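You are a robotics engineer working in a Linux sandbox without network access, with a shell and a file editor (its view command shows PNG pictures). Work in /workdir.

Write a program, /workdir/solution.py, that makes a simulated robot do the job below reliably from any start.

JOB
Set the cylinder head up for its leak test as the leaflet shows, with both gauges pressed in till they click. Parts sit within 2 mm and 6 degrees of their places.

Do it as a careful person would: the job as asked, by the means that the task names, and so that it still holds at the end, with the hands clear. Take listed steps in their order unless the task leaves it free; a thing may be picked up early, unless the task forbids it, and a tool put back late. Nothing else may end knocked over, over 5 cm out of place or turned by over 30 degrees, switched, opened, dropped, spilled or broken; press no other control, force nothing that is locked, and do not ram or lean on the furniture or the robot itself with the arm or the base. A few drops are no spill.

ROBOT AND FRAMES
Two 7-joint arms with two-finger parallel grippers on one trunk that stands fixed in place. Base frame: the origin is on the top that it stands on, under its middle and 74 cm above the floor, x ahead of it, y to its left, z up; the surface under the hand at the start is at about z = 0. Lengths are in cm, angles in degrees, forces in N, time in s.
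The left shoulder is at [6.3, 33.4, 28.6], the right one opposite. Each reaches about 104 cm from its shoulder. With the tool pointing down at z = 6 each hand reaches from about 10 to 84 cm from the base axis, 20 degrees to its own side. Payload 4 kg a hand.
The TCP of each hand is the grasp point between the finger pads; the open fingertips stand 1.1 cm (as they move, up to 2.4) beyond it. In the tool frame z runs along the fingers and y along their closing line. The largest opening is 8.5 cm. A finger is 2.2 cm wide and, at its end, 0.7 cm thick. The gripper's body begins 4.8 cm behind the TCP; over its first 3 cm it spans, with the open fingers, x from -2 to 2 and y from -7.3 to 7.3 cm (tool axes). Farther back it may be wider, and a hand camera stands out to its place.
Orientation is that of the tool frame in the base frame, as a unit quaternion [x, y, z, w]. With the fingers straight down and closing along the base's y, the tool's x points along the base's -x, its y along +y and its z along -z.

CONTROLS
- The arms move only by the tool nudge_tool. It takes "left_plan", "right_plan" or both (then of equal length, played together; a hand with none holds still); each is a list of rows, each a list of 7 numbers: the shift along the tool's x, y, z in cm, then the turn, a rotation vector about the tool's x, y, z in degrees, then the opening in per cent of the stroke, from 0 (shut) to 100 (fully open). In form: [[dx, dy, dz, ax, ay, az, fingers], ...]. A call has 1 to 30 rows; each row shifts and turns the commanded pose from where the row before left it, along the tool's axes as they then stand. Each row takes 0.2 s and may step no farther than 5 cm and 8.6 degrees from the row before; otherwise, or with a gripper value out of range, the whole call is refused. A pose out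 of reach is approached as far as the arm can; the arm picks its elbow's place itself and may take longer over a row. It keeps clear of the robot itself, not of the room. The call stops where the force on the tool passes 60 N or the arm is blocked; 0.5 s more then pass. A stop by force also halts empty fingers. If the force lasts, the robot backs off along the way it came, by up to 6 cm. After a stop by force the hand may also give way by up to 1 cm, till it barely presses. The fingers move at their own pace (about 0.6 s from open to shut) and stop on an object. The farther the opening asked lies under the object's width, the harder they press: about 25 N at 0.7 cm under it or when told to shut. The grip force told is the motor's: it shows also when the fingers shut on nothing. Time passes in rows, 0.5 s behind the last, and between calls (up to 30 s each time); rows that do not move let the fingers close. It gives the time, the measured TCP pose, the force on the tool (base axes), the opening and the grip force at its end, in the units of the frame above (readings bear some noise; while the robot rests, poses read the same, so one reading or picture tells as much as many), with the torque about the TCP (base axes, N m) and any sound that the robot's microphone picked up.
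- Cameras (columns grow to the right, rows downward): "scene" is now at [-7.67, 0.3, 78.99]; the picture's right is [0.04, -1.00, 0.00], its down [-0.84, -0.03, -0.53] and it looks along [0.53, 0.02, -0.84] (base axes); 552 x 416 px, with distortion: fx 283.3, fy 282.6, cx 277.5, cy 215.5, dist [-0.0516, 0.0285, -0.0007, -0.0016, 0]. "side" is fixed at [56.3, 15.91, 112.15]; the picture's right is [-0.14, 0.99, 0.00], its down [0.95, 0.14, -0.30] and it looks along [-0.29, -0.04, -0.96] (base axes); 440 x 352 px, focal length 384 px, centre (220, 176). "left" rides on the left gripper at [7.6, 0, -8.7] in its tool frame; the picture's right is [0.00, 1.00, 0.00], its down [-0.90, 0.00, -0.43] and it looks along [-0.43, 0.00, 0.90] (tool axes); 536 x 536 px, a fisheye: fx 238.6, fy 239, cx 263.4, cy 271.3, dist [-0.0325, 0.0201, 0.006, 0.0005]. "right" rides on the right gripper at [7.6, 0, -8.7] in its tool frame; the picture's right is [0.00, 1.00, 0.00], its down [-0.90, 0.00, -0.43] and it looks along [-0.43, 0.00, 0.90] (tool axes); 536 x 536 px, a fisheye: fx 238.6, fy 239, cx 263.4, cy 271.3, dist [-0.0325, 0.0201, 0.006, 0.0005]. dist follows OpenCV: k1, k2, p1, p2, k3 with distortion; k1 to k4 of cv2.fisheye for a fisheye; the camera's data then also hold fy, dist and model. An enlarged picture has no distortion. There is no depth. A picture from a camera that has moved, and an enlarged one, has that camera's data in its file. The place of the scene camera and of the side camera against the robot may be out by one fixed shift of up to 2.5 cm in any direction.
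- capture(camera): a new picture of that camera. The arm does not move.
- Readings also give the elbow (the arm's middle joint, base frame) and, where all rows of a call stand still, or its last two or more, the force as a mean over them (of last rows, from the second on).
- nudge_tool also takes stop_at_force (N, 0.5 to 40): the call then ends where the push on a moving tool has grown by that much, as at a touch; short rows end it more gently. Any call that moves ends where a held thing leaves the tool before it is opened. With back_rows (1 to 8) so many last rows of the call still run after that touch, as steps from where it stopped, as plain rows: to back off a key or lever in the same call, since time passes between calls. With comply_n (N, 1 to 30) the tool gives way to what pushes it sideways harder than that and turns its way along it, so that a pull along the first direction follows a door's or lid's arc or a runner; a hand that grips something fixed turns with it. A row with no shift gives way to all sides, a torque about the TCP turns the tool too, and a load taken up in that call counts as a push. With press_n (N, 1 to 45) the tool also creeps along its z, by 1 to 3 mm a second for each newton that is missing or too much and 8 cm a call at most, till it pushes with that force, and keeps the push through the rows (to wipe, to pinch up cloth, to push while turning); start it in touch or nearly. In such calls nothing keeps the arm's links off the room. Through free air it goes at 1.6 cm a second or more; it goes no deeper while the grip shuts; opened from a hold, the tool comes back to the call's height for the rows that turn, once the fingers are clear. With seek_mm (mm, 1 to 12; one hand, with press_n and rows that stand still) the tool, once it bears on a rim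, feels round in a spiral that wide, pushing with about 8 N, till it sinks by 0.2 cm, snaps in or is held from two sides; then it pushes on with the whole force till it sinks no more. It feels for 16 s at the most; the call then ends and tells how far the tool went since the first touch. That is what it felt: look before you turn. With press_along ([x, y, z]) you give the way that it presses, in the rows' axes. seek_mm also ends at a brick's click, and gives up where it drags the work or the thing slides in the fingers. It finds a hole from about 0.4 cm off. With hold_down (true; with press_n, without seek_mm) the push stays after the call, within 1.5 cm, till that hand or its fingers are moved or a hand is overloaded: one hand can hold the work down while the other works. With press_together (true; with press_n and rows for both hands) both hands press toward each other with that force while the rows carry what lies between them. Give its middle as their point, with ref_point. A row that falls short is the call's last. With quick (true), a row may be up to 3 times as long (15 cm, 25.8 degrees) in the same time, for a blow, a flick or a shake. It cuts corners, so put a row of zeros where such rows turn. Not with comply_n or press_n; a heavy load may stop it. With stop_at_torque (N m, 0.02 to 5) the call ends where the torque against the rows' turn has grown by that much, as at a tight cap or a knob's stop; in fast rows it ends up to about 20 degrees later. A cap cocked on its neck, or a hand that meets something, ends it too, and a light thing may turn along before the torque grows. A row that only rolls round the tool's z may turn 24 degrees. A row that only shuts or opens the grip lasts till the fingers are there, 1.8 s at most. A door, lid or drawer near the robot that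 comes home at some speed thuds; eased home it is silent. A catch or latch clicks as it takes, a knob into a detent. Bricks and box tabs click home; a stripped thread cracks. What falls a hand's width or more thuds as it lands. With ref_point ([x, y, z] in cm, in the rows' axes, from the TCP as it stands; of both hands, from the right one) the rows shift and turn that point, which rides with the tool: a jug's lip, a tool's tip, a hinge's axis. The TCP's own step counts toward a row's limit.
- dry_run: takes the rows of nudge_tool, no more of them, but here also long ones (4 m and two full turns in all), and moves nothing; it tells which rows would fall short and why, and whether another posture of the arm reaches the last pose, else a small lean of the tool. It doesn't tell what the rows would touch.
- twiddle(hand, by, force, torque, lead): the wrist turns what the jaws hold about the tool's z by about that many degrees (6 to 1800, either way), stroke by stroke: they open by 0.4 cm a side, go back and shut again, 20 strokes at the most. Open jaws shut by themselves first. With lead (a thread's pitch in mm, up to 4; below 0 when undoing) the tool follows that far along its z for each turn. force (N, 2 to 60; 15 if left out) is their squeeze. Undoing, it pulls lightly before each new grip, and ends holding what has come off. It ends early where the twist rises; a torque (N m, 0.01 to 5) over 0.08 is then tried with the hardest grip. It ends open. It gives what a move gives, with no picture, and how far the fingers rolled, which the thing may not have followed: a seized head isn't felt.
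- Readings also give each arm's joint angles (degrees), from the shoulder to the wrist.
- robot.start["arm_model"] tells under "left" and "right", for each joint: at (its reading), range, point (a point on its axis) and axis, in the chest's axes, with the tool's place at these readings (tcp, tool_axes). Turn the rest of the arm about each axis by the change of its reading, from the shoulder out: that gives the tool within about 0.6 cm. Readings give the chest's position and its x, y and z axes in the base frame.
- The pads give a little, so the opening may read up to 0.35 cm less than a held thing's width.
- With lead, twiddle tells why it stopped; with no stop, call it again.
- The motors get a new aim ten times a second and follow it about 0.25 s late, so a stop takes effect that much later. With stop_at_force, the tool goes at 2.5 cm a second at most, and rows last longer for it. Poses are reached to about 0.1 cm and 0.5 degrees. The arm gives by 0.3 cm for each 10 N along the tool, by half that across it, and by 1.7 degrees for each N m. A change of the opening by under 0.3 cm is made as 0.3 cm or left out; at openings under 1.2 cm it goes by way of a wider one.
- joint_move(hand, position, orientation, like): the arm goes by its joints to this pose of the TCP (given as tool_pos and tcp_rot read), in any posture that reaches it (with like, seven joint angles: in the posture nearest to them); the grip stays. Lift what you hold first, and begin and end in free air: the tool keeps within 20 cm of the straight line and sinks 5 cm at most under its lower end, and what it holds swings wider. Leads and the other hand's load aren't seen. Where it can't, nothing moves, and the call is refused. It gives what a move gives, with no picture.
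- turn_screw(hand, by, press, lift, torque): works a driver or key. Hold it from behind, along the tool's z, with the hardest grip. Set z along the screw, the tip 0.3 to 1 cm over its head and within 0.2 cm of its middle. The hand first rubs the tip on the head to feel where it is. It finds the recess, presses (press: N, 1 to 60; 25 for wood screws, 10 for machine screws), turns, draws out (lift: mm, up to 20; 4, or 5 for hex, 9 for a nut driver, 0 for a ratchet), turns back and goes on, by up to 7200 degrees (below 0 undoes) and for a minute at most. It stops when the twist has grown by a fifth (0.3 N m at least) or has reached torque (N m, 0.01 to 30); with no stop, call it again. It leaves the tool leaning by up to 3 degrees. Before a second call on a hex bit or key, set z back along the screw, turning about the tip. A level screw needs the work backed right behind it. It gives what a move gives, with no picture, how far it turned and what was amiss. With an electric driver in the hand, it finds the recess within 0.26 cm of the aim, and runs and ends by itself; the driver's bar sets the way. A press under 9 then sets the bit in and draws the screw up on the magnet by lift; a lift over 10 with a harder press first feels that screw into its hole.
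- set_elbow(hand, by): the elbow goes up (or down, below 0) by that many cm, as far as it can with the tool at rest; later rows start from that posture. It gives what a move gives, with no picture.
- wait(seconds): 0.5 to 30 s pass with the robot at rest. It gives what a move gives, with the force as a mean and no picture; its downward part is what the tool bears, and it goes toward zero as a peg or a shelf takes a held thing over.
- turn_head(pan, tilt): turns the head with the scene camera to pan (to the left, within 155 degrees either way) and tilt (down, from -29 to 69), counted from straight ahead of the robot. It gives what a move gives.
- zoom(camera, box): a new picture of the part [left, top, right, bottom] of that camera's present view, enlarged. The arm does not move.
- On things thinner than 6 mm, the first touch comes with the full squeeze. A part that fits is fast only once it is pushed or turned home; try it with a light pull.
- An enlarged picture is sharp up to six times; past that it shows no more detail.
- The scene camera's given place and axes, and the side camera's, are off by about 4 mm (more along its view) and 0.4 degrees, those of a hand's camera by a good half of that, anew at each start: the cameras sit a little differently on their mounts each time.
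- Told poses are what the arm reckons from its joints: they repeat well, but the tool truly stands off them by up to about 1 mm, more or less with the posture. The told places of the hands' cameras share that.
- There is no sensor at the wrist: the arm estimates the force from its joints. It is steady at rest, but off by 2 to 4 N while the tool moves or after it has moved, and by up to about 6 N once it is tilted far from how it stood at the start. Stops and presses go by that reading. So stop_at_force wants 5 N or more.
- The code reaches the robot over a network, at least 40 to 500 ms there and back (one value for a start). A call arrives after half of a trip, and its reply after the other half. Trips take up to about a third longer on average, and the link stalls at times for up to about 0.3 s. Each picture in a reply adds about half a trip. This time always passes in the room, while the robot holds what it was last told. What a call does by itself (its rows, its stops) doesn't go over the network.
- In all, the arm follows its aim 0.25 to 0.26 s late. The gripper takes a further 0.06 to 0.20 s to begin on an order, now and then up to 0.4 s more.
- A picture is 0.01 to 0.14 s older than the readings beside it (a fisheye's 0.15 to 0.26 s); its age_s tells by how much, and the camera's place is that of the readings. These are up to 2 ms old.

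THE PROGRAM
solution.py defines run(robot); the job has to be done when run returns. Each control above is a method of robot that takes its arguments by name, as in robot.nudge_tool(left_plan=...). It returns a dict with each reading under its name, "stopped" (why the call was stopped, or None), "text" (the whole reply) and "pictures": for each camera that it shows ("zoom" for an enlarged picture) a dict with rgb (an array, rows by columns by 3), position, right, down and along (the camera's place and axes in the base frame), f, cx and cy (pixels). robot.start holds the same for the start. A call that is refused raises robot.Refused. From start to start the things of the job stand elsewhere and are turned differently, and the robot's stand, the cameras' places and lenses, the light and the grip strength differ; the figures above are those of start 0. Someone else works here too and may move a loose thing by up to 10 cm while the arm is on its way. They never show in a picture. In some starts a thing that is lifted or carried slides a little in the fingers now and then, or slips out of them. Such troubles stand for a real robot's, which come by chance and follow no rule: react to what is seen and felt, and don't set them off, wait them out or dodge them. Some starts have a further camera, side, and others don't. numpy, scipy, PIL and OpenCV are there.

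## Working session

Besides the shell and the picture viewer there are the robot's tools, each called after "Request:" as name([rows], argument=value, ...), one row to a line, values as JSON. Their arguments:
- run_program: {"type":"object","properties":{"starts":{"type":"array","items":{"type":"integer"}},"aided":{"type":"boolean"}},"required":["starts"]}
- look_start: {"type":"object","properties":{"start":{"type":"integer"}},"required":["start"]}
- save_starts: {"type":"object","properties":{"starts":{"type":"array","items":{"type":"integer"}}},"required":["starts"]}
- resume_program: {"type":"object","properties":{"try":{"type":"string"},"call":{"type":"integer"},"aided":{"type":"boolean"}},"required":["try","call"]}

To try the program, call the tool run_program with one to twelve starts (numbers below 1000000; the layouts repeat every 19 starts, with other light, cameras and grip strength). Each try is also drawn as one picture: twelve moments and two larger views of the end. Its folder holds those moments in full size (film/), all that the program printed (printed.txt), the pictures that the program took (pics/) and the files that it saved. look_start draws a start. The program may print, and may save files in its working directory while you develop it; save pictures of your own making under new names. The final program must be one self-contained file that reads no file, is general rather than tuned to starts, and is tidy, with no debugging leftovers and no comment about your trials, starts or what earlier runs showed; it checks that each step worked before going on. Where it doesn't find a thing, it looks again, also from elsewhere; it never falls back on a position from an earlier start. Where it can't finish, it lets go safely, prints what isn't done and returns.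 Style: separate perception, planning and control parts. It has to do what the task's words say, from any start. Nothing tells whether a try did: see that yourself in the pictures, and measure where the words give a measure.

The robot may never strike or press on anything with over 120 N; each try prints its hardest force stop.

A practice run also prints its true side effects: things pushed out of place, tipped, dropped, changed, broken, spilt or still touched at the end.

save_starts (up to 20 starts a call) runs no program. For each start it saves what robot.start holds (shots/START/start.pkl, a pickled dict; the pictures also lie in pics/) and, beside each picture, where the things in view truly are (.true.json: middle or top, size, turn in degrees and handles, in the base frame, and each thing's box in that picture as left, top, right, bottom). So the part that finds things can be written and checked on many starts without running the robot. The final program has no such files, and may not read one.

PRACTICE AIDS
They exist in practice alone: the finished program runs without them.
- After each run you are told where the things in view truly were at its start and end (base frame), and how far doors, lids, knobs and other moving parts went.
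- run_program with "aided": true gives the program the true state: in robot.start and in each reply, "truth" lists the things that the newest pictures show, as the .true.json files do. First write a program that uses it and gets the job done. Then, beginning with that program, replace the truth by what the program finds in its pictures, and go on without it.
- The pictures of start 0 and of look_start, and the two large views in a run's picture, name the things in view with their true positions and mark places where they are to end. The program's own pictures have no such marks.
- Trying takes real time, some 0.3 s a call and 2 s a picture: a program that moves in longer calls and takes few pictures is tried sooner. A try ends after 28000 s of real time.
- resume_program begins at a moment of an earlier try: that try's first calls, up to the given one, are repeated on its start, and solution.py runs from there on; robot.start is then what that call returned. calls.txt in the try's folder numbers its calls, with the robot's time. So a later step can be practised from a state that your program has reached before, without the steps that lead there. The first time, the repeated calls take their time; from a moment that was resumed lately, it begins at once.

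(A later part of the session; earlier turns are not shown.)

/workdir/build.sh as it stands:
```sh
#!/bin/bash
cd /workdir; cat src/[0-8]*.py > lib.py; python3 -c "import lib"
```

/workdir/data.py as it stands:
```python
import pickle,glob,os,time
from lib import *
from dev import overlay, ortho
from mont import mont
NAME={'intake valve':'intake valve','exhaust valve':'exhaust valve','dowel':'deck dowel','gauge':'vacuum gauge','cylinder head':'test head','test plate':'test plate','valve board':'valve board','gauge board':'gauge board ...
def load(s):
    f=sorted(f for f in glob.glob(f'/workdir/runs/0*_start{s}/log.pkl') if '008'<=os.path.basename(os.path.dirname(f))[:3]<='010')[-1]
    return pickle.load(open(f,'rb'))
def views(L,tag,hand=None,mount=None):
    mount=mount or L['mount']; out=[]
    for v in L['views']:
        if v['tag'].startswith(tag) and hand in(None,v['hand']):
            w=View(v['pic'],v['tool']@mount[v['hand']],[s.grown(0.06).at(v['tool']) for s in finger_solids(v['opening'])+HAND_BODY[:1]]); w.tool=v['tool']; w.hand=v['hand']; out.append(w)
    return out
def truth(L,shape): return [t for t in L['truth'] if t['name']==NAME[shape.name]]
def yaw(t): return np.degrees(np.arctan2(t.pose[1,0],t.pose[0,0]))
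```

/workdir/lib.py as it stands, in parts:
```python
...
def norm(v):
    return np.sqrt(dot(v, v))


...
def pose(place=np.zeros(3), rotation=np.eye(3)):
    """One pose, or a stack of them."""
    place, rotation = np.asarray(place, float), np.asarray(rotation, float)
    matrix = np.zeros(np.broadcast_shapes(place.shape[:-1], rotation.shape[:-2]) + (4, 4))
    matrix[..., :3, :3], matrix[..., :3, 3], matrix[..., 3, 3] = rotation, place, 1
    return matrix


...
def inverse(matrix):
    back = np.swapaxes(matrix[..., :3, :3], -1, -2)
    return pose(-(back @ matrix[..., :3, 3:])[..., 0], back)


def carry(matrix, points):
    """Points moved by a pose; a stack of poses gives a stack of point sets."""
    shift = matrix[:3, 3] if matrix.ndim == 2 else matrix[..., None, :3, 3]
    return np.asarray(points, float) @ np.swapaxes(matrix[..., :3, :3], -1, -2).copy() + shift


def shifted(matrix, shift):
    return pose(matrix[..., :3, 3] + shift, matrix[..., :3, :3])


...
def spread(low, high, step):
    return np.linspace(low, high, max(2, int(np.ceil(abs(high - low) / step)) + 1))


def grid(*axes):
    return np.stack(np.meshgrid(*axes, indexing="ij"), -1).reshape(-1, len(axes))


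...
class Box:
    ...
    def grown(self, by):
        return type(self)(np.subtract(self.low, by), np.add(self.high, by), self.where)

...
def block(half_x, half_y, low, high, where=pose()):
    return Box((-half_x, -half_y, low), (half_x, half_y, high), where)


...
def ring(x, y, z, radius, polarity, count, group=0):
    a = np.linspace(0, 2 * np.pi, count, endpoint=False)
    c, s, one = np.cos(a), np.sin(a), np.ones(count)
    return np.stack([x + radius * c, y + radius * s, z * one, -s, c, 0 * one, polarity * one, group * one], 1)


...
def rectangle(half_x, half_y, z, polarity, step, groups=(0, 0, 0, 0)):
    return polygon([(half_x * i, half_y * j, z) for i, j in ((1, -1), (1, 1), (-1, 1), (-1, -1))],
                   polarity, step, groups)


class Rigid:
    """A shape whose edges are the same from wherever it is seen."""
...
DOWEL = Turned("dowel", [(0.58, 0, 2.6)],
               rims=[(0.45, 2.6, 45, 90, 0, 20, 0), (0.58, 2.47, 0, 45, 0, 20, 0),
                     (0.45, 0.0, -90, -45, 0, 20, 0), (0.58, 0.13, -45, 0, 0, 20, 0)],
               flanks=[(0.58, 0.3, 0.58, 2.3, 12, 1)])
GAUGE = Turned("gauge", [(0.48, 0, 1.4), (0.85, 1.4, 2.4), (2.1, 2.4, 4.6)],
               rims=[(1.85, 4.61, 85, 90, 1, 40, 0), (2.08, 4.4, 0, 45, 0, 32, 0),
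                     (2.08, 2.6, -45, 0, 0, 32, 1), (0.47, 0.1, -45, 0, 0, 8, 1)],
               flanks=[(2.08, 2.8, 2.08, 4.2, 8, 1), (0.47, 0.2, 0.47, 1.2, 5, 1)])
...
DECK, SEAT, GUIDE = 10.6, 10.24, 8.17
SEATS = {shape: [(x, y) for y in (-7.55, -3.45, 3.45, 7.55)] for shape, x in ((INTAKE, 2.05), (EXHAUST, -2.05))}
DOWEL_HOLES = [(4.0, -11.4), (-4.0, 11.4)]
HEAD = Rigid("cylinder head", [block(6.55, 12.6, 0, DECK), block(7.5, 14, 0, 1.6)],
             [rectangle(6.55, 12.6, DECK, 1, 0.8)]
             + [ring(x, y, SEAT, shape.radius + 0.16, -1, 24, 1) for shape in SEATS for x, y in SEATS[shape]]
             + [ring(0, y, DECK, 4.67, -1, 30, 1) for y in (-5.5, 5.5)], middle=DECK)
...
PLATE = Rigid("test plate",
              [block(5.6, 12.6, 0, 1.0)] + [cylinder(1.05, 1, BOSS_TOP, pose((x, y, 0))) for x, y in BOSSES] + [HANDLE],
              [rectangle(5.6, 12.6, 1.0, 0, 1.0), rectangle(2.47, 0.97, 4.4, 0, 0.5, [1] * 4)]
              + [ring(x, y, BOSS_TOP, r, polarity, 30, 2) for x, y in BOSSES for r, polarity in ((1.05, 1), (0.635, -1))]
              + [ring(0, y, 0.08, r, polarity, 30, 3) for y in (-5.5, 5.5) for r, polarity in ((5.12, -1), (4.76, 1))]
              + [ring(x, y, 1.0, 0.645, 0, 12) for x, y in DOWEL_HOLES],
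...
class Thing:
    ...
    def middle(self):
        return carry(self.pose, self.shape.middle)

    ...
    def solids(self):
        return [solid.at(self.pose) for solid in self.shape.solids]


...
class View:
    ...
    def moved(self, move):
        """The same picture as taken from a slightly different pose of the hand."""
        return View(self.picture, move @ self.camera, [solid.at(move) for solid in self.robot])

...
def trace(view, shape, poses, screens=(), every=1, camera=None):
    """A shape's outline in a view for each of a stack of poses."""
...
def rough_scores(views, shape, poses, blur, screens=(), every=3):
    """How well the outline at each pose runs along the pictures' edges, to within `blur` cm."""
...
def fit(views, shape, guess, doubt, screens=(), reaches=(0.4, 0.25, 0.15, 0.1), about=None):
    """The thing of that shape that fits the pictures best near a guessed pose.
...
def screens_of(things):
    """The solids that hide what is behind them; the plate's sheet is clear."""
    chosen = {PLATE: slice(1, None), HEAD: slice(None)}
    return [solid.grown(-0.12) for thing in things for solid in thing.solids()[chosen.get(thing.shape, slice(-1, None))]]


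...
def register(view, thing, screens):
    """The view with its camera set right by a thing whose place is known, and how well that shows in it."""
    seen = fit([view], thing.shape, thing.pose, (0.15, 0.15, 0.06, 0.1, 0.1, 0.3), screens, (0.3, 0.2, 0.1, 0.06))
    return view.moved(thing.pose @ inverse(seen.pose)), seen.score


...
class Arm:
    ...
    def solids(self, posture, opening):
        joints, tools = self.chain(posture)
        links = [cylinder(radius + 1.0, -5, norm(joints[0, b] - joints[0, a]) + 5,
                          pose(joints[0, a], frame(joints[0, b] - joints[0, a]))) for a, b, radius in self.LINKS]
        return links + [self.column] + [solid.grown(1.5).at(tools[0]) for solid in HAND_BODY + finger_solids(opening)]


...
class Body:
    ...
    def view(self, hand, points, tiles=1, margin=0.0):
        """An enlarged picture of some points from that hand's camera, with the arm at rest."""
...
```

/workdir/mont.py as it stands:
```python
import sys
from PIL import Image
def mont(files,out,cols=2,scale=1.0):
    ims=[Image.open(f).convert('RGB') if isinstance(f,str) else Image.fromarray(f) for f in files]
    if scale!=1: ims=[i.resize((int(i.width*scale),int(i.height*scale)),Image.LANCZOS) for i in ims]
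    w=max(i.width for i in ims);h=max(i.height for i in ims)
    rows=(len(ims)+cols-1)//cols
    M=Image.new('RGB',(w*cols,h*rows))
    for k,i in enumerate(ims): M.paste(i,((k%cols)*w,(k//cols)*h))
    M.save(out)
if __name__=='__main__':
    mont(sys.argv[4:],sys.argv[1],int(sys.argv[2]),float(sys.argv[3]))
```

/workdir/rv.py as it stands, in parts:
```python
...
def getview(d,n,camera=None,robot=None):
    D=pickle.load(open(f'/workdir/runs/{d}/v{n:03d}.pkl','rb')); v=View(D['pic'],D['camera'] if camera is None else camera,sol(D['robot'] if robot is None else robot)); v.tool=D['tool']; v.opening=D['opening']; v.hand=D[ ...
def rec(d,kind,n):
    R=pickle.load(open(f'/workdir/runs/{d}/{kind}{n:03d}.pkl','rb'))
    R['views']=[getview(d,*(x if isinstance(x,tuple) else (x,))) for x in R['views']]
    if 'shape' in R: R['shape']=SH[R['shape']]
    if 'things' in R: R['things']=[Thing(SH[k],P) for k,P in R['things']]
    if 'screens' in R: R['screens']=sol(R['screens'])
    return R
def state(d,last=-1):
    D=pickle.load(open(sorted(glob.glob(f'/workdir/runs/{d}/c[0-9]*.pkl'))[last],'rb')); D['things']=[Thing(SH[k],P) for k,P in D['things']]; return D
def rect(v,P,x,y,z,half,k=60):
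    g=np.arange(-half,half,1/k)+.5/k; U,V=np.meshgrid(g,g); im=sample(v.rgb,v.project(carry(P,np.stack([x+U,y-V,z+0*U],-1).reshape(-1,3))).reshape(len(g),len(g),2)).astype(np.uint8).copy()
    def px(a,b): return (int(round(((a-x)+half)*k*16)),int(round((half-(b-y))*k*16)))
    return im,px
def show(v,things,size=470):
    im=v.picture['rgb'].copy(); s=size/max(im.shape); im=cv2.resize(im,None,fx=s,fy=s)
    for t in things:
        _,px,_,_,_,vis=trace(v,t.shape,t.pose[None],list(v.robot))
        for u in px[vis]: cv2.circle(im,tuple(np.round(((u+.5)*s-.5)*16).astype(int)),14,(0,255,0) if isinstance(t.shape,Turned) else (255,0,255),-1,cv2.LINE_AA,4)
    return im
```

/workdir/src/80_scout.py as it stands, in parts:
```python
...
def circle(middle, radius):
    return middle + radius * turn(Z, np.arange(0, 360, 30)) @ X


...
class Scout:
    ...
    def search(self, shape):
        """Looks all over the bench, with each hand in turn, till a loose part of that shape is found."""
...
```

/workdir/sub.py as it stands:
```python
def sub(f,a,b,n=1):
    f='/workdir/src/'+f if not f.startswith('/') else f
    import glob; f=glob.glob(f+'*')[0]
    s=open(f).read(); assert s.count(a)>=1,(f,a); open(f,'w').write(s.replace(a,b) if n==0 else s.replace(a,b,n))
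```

View /workdir/tmp/a.png

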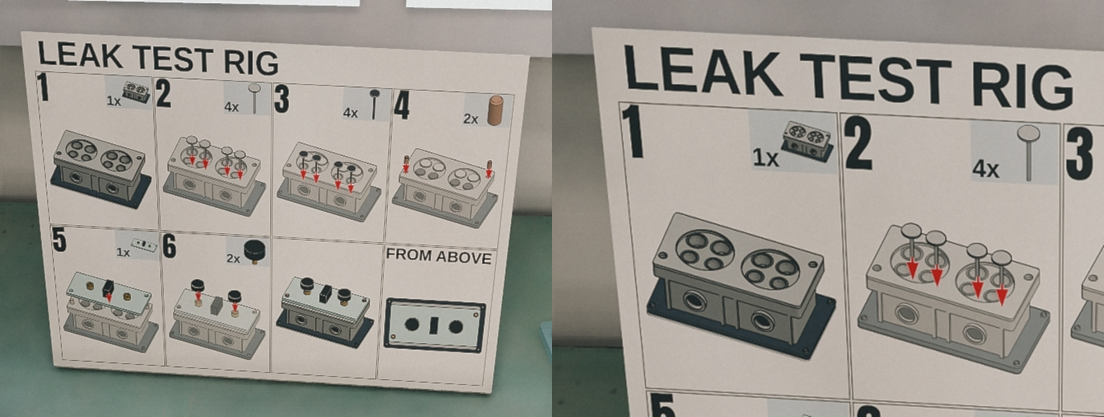

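```bash
cd /workdir; cp -r src tmp/src_ctx4; cat > tmp/e1.py <<'EOF'
from sub import sub
sub('20','''HEAD = Rigid("cylinder head", [block(6.55, 12.6, 0, DECK), block(7.5, 14, 0, 1.6)],
             [rectangle(6.55, 12.6, DECK, 1, 0.8)]
''','''HEAD = Rigid("cylinder head", [block(6.55, 12.55, 0, DECK), block(7.5, 14, 0, 1.6)],
             [rectangle(6.55, 12.5, DECK, 1, 0.8)]
             + [ring(x, y, DECK, 0.7, -1, 16) for x, y in DOWEL_HOLES]
''')
EOF
python3 tmp/e1.py; ./build.sh; cat > tmp/t13.py <<'EOF'
from rv import *
from mont import mont
import sys
for d in ('015_start7','015_start9'):
    St=state(d); head=St['things'][0]
    tr=open(f'runs/{d}/trace.txt').read().split('\n')
    import re
    for l in tr:
        m=re.search(r'in_hand v (\d+)[lr] (\d+)[lr] .*\| reg',l)
        if not m: continue
        n=int(m.group(1))
        R=rec(d,'h',n)
        if R['shape'] is not DOWEL: continue
        out=''
        for v in R['views']:
            v0=getview(d,v.picture['n'])
            part=Thing(R['shape'],R['pose'])
            scr=[s.grown(.2) for s in part.solids()]+screens_of([t for t in St['things'] if t.shape in SEATS])
            v1,sc=register(v0,head,scr)
            out+=' %.2f %s'%(sc,carry(v1.camera@inverse(v0.camera),part.middle)-part.middle)
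        print(d,n,part.middle,out)
EOF
OMP_NUM_THREADS=1 PYTHONPATH=. python3 tmp/t13.py
```

```text
Traceback (most recent call last):
  File "/workdir/tmp/t13.py", line 1, in <module>
    from rv import *
  File "/workdir/rv.py", line 1, in <module>
    from data import *
  File "/workdir/data.py", line 2, in <module>
    from lib import *
  File "/workdir/lib.py", line 14, in <module>
    import cv2
ModuleNotFoundError: No module named 'cv2'
```

```bash
cd /workdir; echo $PYTHONPATH; OMP_NUM_THREADS=1 PYTHONPATH=.:$PYTHONPATH python3 tmp/t13.py
```

```text
015_start7 112 [ 31.51 -11.35  14.88]  0.69 [ 0.09  0.1  -0.  ] 0.57 [ 0.09 -0.   -0.  ]
015_start7 114 [ 31.47 -11.45  12.58]  0.18 [ 0.05  0.06 -0.  ] 0.52 [ 0.09 -0.01 -0.  ]
015_start7 116 [ 30.89 -11.38  10.61]  0.05 [ 0.01 -0.   -0.  ] 0.51 [ 0.09 -0.02  0.  ]
015_start7 122 [23.44 11.48 14.85]  0.46 [0.   0.04 0.  ] 0.56 [ 0.05 -0.07  0.  ]
015_start7 124 [23.51 11.42 12.58]  0.44 [0.   0.02 0.  ] 0.63 [ 0.05 -0.07  0.01]
015_start7 126 [23.53 11.48 12.56]  0.56 [0.01 0.02 0.  ] 0.64 [ 0.05 -0.07  0.01]
015_start7 128 [23.65 11.41 12.57]  0.50 [0.01 0.03 0.  ] 0.60 [ 0.05 -0.07  0.01]
015_start7 130 [23.76 11.39 12.55]  0.50 [0.   0.02 0.  ] 0.55 [ 0.04 -0.07  0.01]
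015_start7 132 [23.38 11.28 11.08]  0.45 [-0.    0.01  0.  ]
015_start9 187 [ 31.58 -11.44  14.92]  0.55 [ 0.03 -0.02 -0.  ] 0.49 [ 0.07  0.01 -0.  ]
015_start9 189 [ 31.58 -11.38  12.57]  0.48 [ 0.03 -0.   -0.  ] 0.50 [ 0.07 -0.   -0.  ]
015_start9 191 [ 31.24 -11.24  10.31]  0.25 [ 0.01  0.01 -0.  ] 0.60 [ 0.07 -0.01  0.  ]
015_start9 197 [23.61 11.37 14.91]  0.89 [ 0.04 -0.01 -0.  ] 0.63 [ 0.03 -0.02  0.  ]
015_start9 199 [23.67 11.35 12.55]  0.86 [ 0.02  0.01 -0.  ] 0.60 [ 0.04  0.02 -0.  ]
015_start9 201 [23.94 10.58 11.79]  0.82 [ 0.03 -0.01 -0.  ]
```

```bash
cd /workdir; cat > tmp/t14.py <<'EOF'
from rv import *
from mont import mont
d='015_start7'; St=state(d); head=St['things'][0]
ims=[]
for n in (112,114,124,125):
    v=getview(d,n); v1,sc=register(v,head,[])
    ims.append(show(v1,[head],470))
mont(ims,'tmp/a.png',2,1)
EOF
OMP_NUM_THREADS=1 python3 tmp/t14.py
```

```text
(no output)
```

View /workdir/tmp/a.png

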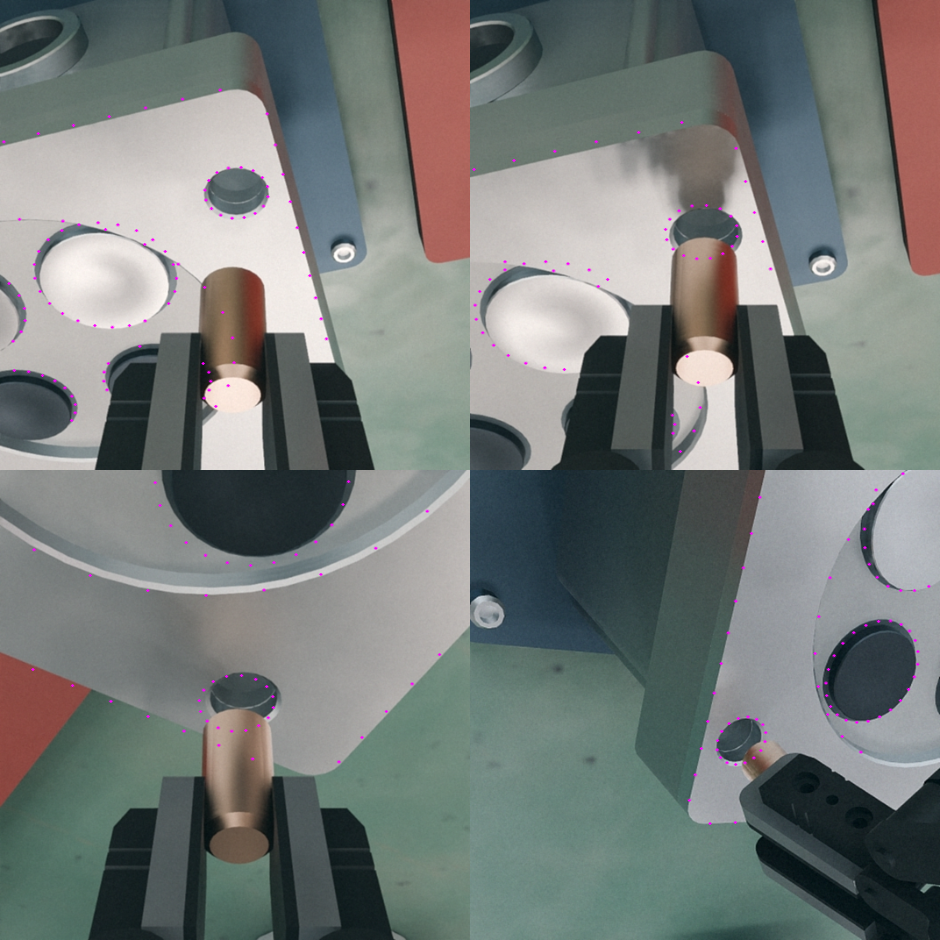

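```bash
cd /workdir; cat > tmp/t14.py <<'EOF'
from rv import *
from mont import mont
d='015_start7'; St=state(d); head=St['things'][0]
ims=[]
for n,(x,y) in ((112,(3.5,-10.2)),(114,(3.5,-10.2)),(124,(-3.5,10.2)),(125,(-3.5,10.2))):
    v=getview(d,n); v1,sc=register(v,head,[]); print(sc, carry(v1.camera@inverse(v.camera),carry(head.pose,[x,y,DECK]))-carry(head.pose,[x,y,DECK]), v.eye-carry(head.pose,[x,y,DECK]))
    im,px=rect(v,head.pose,x,y,DECK,3.5,68)
    for e in HEAD.edges:
        if abs(e[2]-DECK)<.01: cv2.circle(im,px(e[0],e[1]),20,(255,0,255),-1,cv2.LINE_AA,4)
    ims.append(im)
mont(ims,'tmp/a.png',2,1)
EOF
OMP_NUM_THREADS=1 python3 tmp/t14.py
```

```text
0.6273088945723218 [ 0.08  0.1  -0.  ] [10.11 -3.64 13.5 ]
0.19657939189189189 [ 0.04  0.04 -0.  ] [10.11 -3.74 11.22]
0.40924002186987424 [0.   0.02 0.  ] [ 4.58 -7.42 11.29]
0.5834448906738063 [ 0.05 -0.07  0.01] [14.29 18.75 21.27]
```

View /workdir/tmp/a.png

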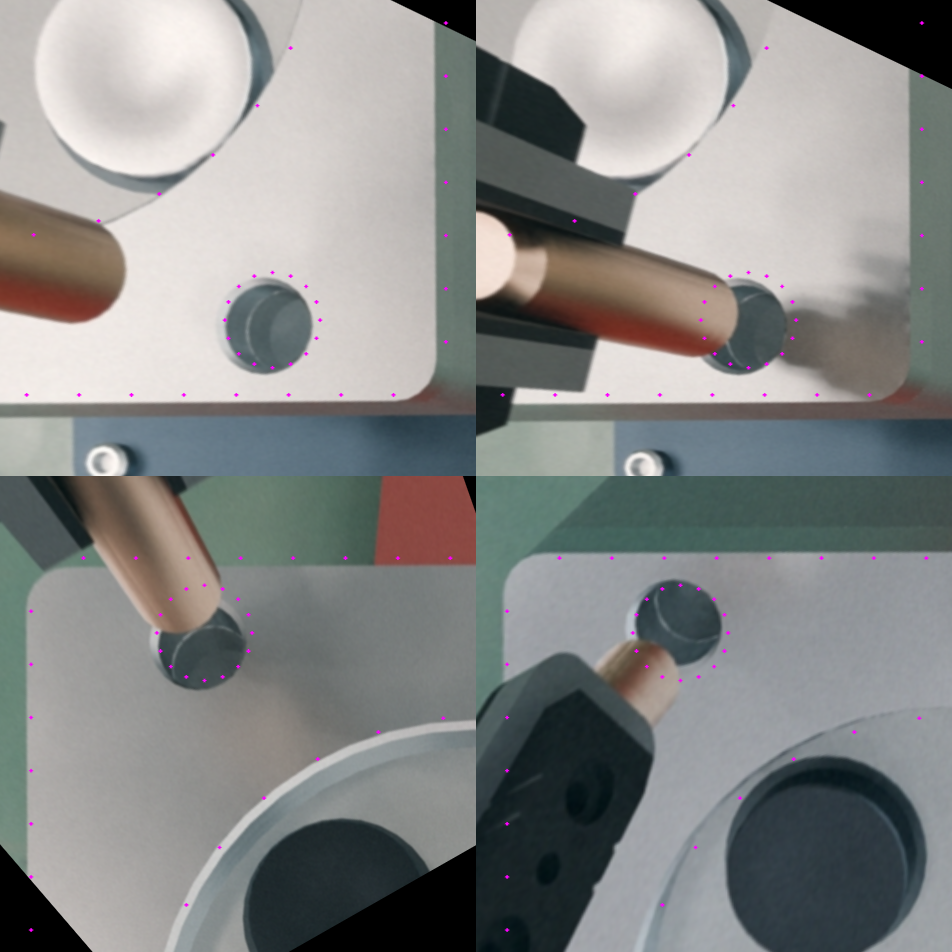

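```bash
cd /workdir; cat > tmp/e1.py <<'EOF'
from sub import sub
sub('20','''[rectangle(6.55, 12.5, DECK, 1, 0.8)]
             + [ring(x, y, DECK, 0.7, -1, 16) for x, y in DOWEL_HOLES]''','''[rectangle(6.55, 12.5, DECK, 1, 0.45)]
             + [ring(x, y, DECK, 0.7, -1, 20) for x, y in DOWEL_HOLES]''')
EOF
python3 tmp/e1.py; ./build.sh; cat > tmp/t13.py <<'EOF'
from rv import *
import re,sys
def reg2(view,thing,screens):
    seeds=shifted(thing.pose,grid(spread(-.3,.3,.06),spread(-.3,.3,.06),[0]))
    sc=rough_scores([view],thing.shape,seeds,0.05,view.robot+screens,1)-0.3*norm((seeds-thing.pose)[:,:2,3])**2
    seen=fit([view],thing.shape,seeds[sc.argmax()],(0.2,0.2,0.06,0.1,0.1,0.3),screens,(0.12,0.1,0.06))
    return view.moved(thing.pose@inverse(seen.pose)),seen.score
def reg3(view,thing,screens):
    seen=fit([view],thing.shape,thing.pose,(0.3,0.3,0.06,0.1,0.1,0.3),screens,(0.3,0.2,0.15,0.1,0.06))
    return view.moved(thing.pose@inverse(seen.pose)),seen.score
for d in ('015_start7','015_start9'):
    cs=sorted(glob.glob(f'runs/{d}/c[0-9]*.pkl')); Ss=[state(d,i) for i in range(len(cs))]
    for l in open(f'runs/{d}/trace.txt'):
        m=re.search(r'in_hand v (\d+)[lr] (\d+)[lr] .*\| reg',l)
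        if not m: continue
        n=int(m.group(1)); St=[s for s in Ss if s['n']<n][-1]
        R=rec(d,'h',n)
        if R['shape'].name[0] not in sys.argv[1]: continue
        placed=[St['things'][j] for j in St['placed'].values()]
        base=St['things'][0] if R['shape'] is not GAUGE else [t for t in placed if t.shape is PLATE][0]
        out=''
        for v in R['views']:
            v0=getview(d,v.picture['n'])
            part=Thing(R['shape'],R['pose'])
            scr=[s.grown(.2) for s in part.solids()[part.shape is PLATE:]]+[s.grown(.3) for t in placed if t is not base for s in t.solids()]
            for f in (register,reg2,reg3):
                v1,sc=f(v0,base,scr)
                out+=' %.2f %5.2f %5.2f'%(sc,*(carry(v1.camera@inverse(v0.camera),part.middle)-part.middle)[:2])
            out+=' |'
        print(d[-1],n,'%.0f'%part.middle[2],out)
EOF
OMP_NUM_THREADS=1 python3 tmp/t13.py dtg
```

```text
7 112 15  0.75  0.10  0.09 0.88  0.13  0.11 0.87  0.13  0.11 | 0.58  0.10  0.04 0.56  0.10  0.06 0.56  0.10  0.09 |
7 114 13  0.10  0.02  0.06 0.71  0.17  0.12 0.70  0.14  0.11 | 0.60  0.09  0.02 0.74  0.10 -0.06 0.60  0.10  0.05 |
7 116 11  0.02  0.00  0.00 0.48  0.19  0.16 0.55  0.16  0.09 | 0.56  0.10  0.02 0.74  0.10 -0.10 0.55  0.10  0.04 |
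7 122 15  0.57  0.01  0.05 0.83  0.04  0.13 0.79  0.02  0.11 | 0.66  0.04 -0.07 0.59  0.07 -0.08 0.69  0.05 -0.08 |
7 124 13  0.56  0.02  0.02 0.84  0.06  0.13 0.82  0.04  0.09 | 0.59  0.04 -0.07 0.74  0.10 -0.08 0.63  0.06 -0.08 |
7 126 13  0.69  0.02  0.03 0.83  0.07  0.12 0.82  0.05  0.07 | 0.60  0.04 -0.07 0.74  0.10 -0.09 0.64  0.06 -0.08 |
7 128 13  0.60  0.01  0.02 0.83  0.05  0.12 0.83  0.03  0.08 | 0.58  0.03 -0.07 0.72  0.10 -0.09 0.62  0.05 -0.08 |
7 130 13  0.58  0.01  0.02 0.83  0.06  0.12 0.83  0.03  0.08 | 0.58  0.03 -0.07 0.73  0.10 -0.09 0.62  0.05 -0.08 |
7 132 11  0.52  0.01  0.01 0.73  0.01  0.08 0.57  0.02  0.05 |
7 138 16  0.58  0.04  0.07 0.68  0.04  0.17 0.69  0.04  0.14 | 0.69  0.11 -0.07 0.67  0.11 -0.08 0.66  0.11 -0.08 |
7 140 14  0.49  0.07  0.06 0.55  0.08  0.17 0.49  0.08  0.10 | 0.61  0.11 -0.07 0.64  0.11 -0.08 0.63  0.11 -0.08 |
7 142 12  0.24  0.06  0.03 0.33  0.05  0.13 0.34  0.10  0.04 |
7 148 19  0.55  0.09  0.06 0.56  0.11  0.07 0.54  0.11  0.07 | 0.57  0.07 -0.01 0.58  0.10 -0.00 0.59  0.09 -0.00 |
7 150 16  0.57  0.06  0.08 0.48  0.10  0.09 0.54  0.08  0.09 | 0.63  0.07 -0.01 0.64  0.11 -0.01 0.63  0.09 -0.01 |
7 152 14  0.24 -0.00  0.01 0.54  0.09  0.15 0.49  0.01  0.13 | 0.56  0.05 -0.02 0.52  0.10 -0.02 0.61  0.07 -0.04 |
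7 158 18  0.66  0.01  0.16 0.68  0.00  0.18 0.70  0.01  0.18 | 0.54  0.02 -0.02 0.55  0.03 -0.04 0.55  0.02 -0.03 |
7 160 16  0.51 -0.01  0.14 0.65  0.02  0.19 0.65  0.03  0.18 | 0.55  0.02 -0.03 0.55  0.02 -0.05 0.56  0.02 -0.04 |
7 176 18  0.80 -0.03  0.11 0.82 -0.03  0.13 0.81 -0.03  0.13 | 0.60  0.03 -0.04 0.62  0.03 -0.05 0.61  0.03 -0.05 |
7 178 16  0.50 -0.03  0.02 0.73  0.00  0.11 0.65 -0.08  0.05 | 0.55  0.04 -0.04 0.55  0.04 -0.06 0.55  0.04 -0.05 |
7 180 14  0.57 -0.02  0.03 0.57 -0.00  0.10 0.58 -0.05  0.05 |
9 187 15  0.77  0.08 -0.02 0.80  0.13 -0.03 0.86  0.12 -0.03 | 0.55  0.07  0.03 0.54  0.07  0.00 0.54  0.08  0.05 |
9 189 13  0.54  0.05 -0.01 0.76  0.14 -0.01 0.76  0.13 -0.01 | 0.60  0.07  0.02 0.61  0.07 -0.01 0.60  0.07  0.04 |
9 191 10  0.11  0.00  0.00 0.51  0.17  0.02 0.51  0.15  0.02 | 0.61  0.07  0.01 0.80  0.08 -0.04 0.58  0.08  0.04 |
9 197 15  0.89  0.04 -0.02 0.87  0.08 -0.07 0.89  0.07 -0.05 | 0.57  0.03  0.02 0.56  0.06  0.03 0.54  0.05  0.03 |
9 199 13  0.83  0.02 -0.01 0.83  0.06 -0.07 0.83  0.04 -0.04 | 0.61  0.03  0.03 0.71  0.07  0.03 0.62  0.06  0.03 |
9 201 12  0.76  0.02 -0.01 0.76  0.07 -0.06 0.76  0.05 -0.03 |
9 207 16  0.68  0.07  0.01 0.63  0.08 -0.04 0.68  0.08  0.01 | 0.68  0.08  0.02 0.69  0.09  0.02 0.69  0.09  0.02 |
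9 209 14  0.56  0.07  0.04 0.63  0.08  0.02 0.57  0.08  0.06 | 0.55  0.08  0.02 0.55  0.09  0.02 0.55  0.09  0.02 |
9 211 12  0.26 -0.01  0.03 0.46  0.12  0.01 0.27 -0.01  0.04 | 0.50  0.08  0.01 0.50  0.09  0.02 0.50  0.08  0.02 |
9 217 18  0.69  0.09 -0.05 0.67  0.12 -0.06 0.62  0.11 -0.06 | 0.56  0.07  0.02 0.56  0.08  0.03 0.57  0.08  0.03 |
9 219 16  0.55  0.02 -0.01 0.71  0.13 -0.03 0.68  0.11 -0.03 | 0.58  0.07  0.02 0.63  0.10  0.06 0.62  0.09  0.05 |
9 221 14  0.55  0.01  0.02 0.68  0.12  0.05 0.58  0.03  0.03 | 0.53  0.07  0.03 0.60  0.11  0.08 0.59  0.09  0.07 |
9 227 18  0.72  0.02 -0.03 0.72  0.03 -0.04 0.71  0.03 -0.04 | 0.46  0.00  0.03 0.46  0.01  0.05 0.46  0.00  0.04 |
9 229 16  0.52  0.03 -0.01 0.46  0.06 -0.01 0.42  0.05 -0.01 | 0.50  0.00  0.03 0.50  0.01  0.05 0.50  0.01  0.04 |
9 231 14  0.48  0.00 -0.02 0.50 -0.05 -0.02 0.55  0.03 -0.05 | 0.56  0.01  0.03 0.58  0.03  0.05 0.57  0.02  0.04 |
```

```bash
cd /workdir; sed -i 's/for f in (register,reg2,reg3)/for f in (register,reg2)/' tmp/t13.py; OMP_NUM_THREADS=1 python3 tmp/t13.py ie | awk 'NR%2==1' | head -40
```

```text
Traceback (most recent call last):
  File "/workdir/tmp/t13.py", line 20, in <module>
    base=St['things'][0] if R['shape'] is not GAUGE else [t for t in placed if t.shape is PLATE][0]
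         ~~~~~~~~~~~~^^^
IndexError: list index out of range
```

```bash
cd /workdir; sed -i "s/St=\[s for s in Ss if s\['n'\]<n\]\[-1\]/St=[s for s in Ss if s['n']<n][-1]; St=St if St['things'] else Ss[1] | dict(placed={})/" tmp/t13.py; OMP_NUM_THREADS=1 python3 tmp/t13.py ie | awk 'NR%2==1' | head -40
```

```text
7 19 18  0.93  0.01  0.05 0.92  0.01  0.06 | 0.72  0.10  0.16 0.72  0.10  0.19 |
7 23 7  0.86  0.02  0.09 0.86  0.02  0.11 |
7 27 18  0.95 -0.00  0.05 0.92 -0.01  0.06 | 0.71  0.10  0.16 0.72  0.09  0.19 |
7 31 7  0.85  0.02  0.08 0.85  0.02  0.10 |
7 39 16  0.84 -0.01  0.06 0.87 -0.01  0.06 | 0.71  0.11  0.18 0.74  0.11  0.25 |
7 47 18  0.80 -0.03  0.02 0.80 -0.04  0.02 | 0.67  0.14  0.14 0.71  0.15  0.21 |
7 51 7  0.50 -0.01  0.07 0.58 -0.01  0.08 | 0.61  0.13  0.13 0.68  0.13  0.21 |
7 59 16  0.56 -0.03 -0.05 0.74 -0.07 -0.11 | 0.58  0.13  0.11 0.65  0.16  0.18 |
7 67 18  0.89 -0.04  0.08 0.91 -0.05  0.08 | 0.60  0.09  0.17 0.61  0.09  0.19 |
7 71 7  0.22 -0.05  0.02 0.61 -0.11  0.18 |
7 79 16  0.89 -0.08  0.03 0.91 -0.09  0.04 | 0.57  0.09  0.15 0.61  0.09  0.21 |
7 87 18  0.80 -0.01 -0.03 0.80 -0.01 -0.04 | 0.66  0.14  0.09 0.74  0.14  0.19 |
7 91 8  0.78 -0.03 -0.00 0.78 -0.06 -0.00 | 0.32  0.04  0.01 0.57  0.12  0.17 |
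7 99 16  0.52  0.08 -0.10 0.50  0.09 -0.12 | 0.47  0.13  0.00 0.73  0.17  0.13 |
9 19 18  0.89 -0.04  0.03 0.89 -0.04  0.03 | 0.54  0.00  0.12 0.56 -0.03  0.23 |
9 23 7  0.50 -0.02  0.00 0.54 -0.03  0.00 |
9 31 16  0.94 -0.02 -0.02 0.94 -0.02 -0.02 | 0.69 -0.02  0.18 0.56 -0.04  0.25 |
9 39 18  0.69 -0.04  0.01 0.70 -0.05 -0.00 | 0.62  0.00  0.14 0.52 -0.03  0.29 |
9 43 7  0.68 -0.02 -0.00 0.71 -0.03 -0.02 |
9 58 16  0.54  0.03  0.02 0.41  0.17  0.03 | 0.40  0.05  0.08 0.61 -0.03  0.29 |
9 66 18  0.95  0.02 -0.02 0.95  0.02 -0.02 | 0.42 -0.03  0.10 0.63 -0.05  0.24 |
9 70 7  0.72  0.03 -0.01 0.81  0.06 -0.01 |
9 78 16  0.83  0.02 -0.05 0.84  0.04 -0.05 | 0.62 -0.03  0.16 0.84 -0.06  0.26 |
9 82 16  0.82  0.02 -0.01 0.88  0.08 -0.00 | 0.64 -0.03  0.16 0.82 -0.06  0.26 |
9 86 16  0.82  0.01 -0.02 0.86  0.04 -0.02 | 0.60 -0.03  0.16 0.84 -0.06  0.26 |
9 101 18  0.76  0.07 -0.02 0.80  0.08 -0.02 | 0.43 -0.01  0.06 0.60 -0.04  0.28 |
9 105 8  0.04 -0.00  0.00 0.04 -0.00  0.05 | 0.44 -0.05 -0.01 0.81 -0.06  0.26 |
9 120 16  0.60  0.05 -0.02 0.54  0.15  0.15 | 0.46 -0.03  0.05 0.81 -0.05  0.26 |
9 131 18  0.64  0.05 -0.03 0.48  0.13  0.09 | 0.36 -0.01  0.05 0.64 -0.04  0.25 |
9 135 8  0.00  0.00  0.00 0.04 -0.00 -0.27 | 0.53 -0.05 -0.00 0.77 -0.05  0.28 |
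9 146 16  0.54  0.07 -0.01 0.51  0.12  0.19 | 0.45 -0.03  0.05 0.80 -0.05  0.26 |
9 150 8  0.00  0.00  0.00 0.06 -0.12 -0.26 | 0.55 -0.05 -0.01 0.76 -0.06  0.28 |
9 161 16  0.44  0.05  0.07 0.47  0.13  0.11 | 0.45 -0.03  0.05 0.79 -0.05  0.26 |
9 172 18  0.63  0.05 -0.03 0.48  0.12  0.09 | 0.36 -0.01  0.06 0.64 -0.04  0.25 |
9 176 8  0.01 -0.00 -0.00 0.05 -0.12 -0.27 | 0.59 -0.05 -0.00 0.77 -0.05  0.28 |
```

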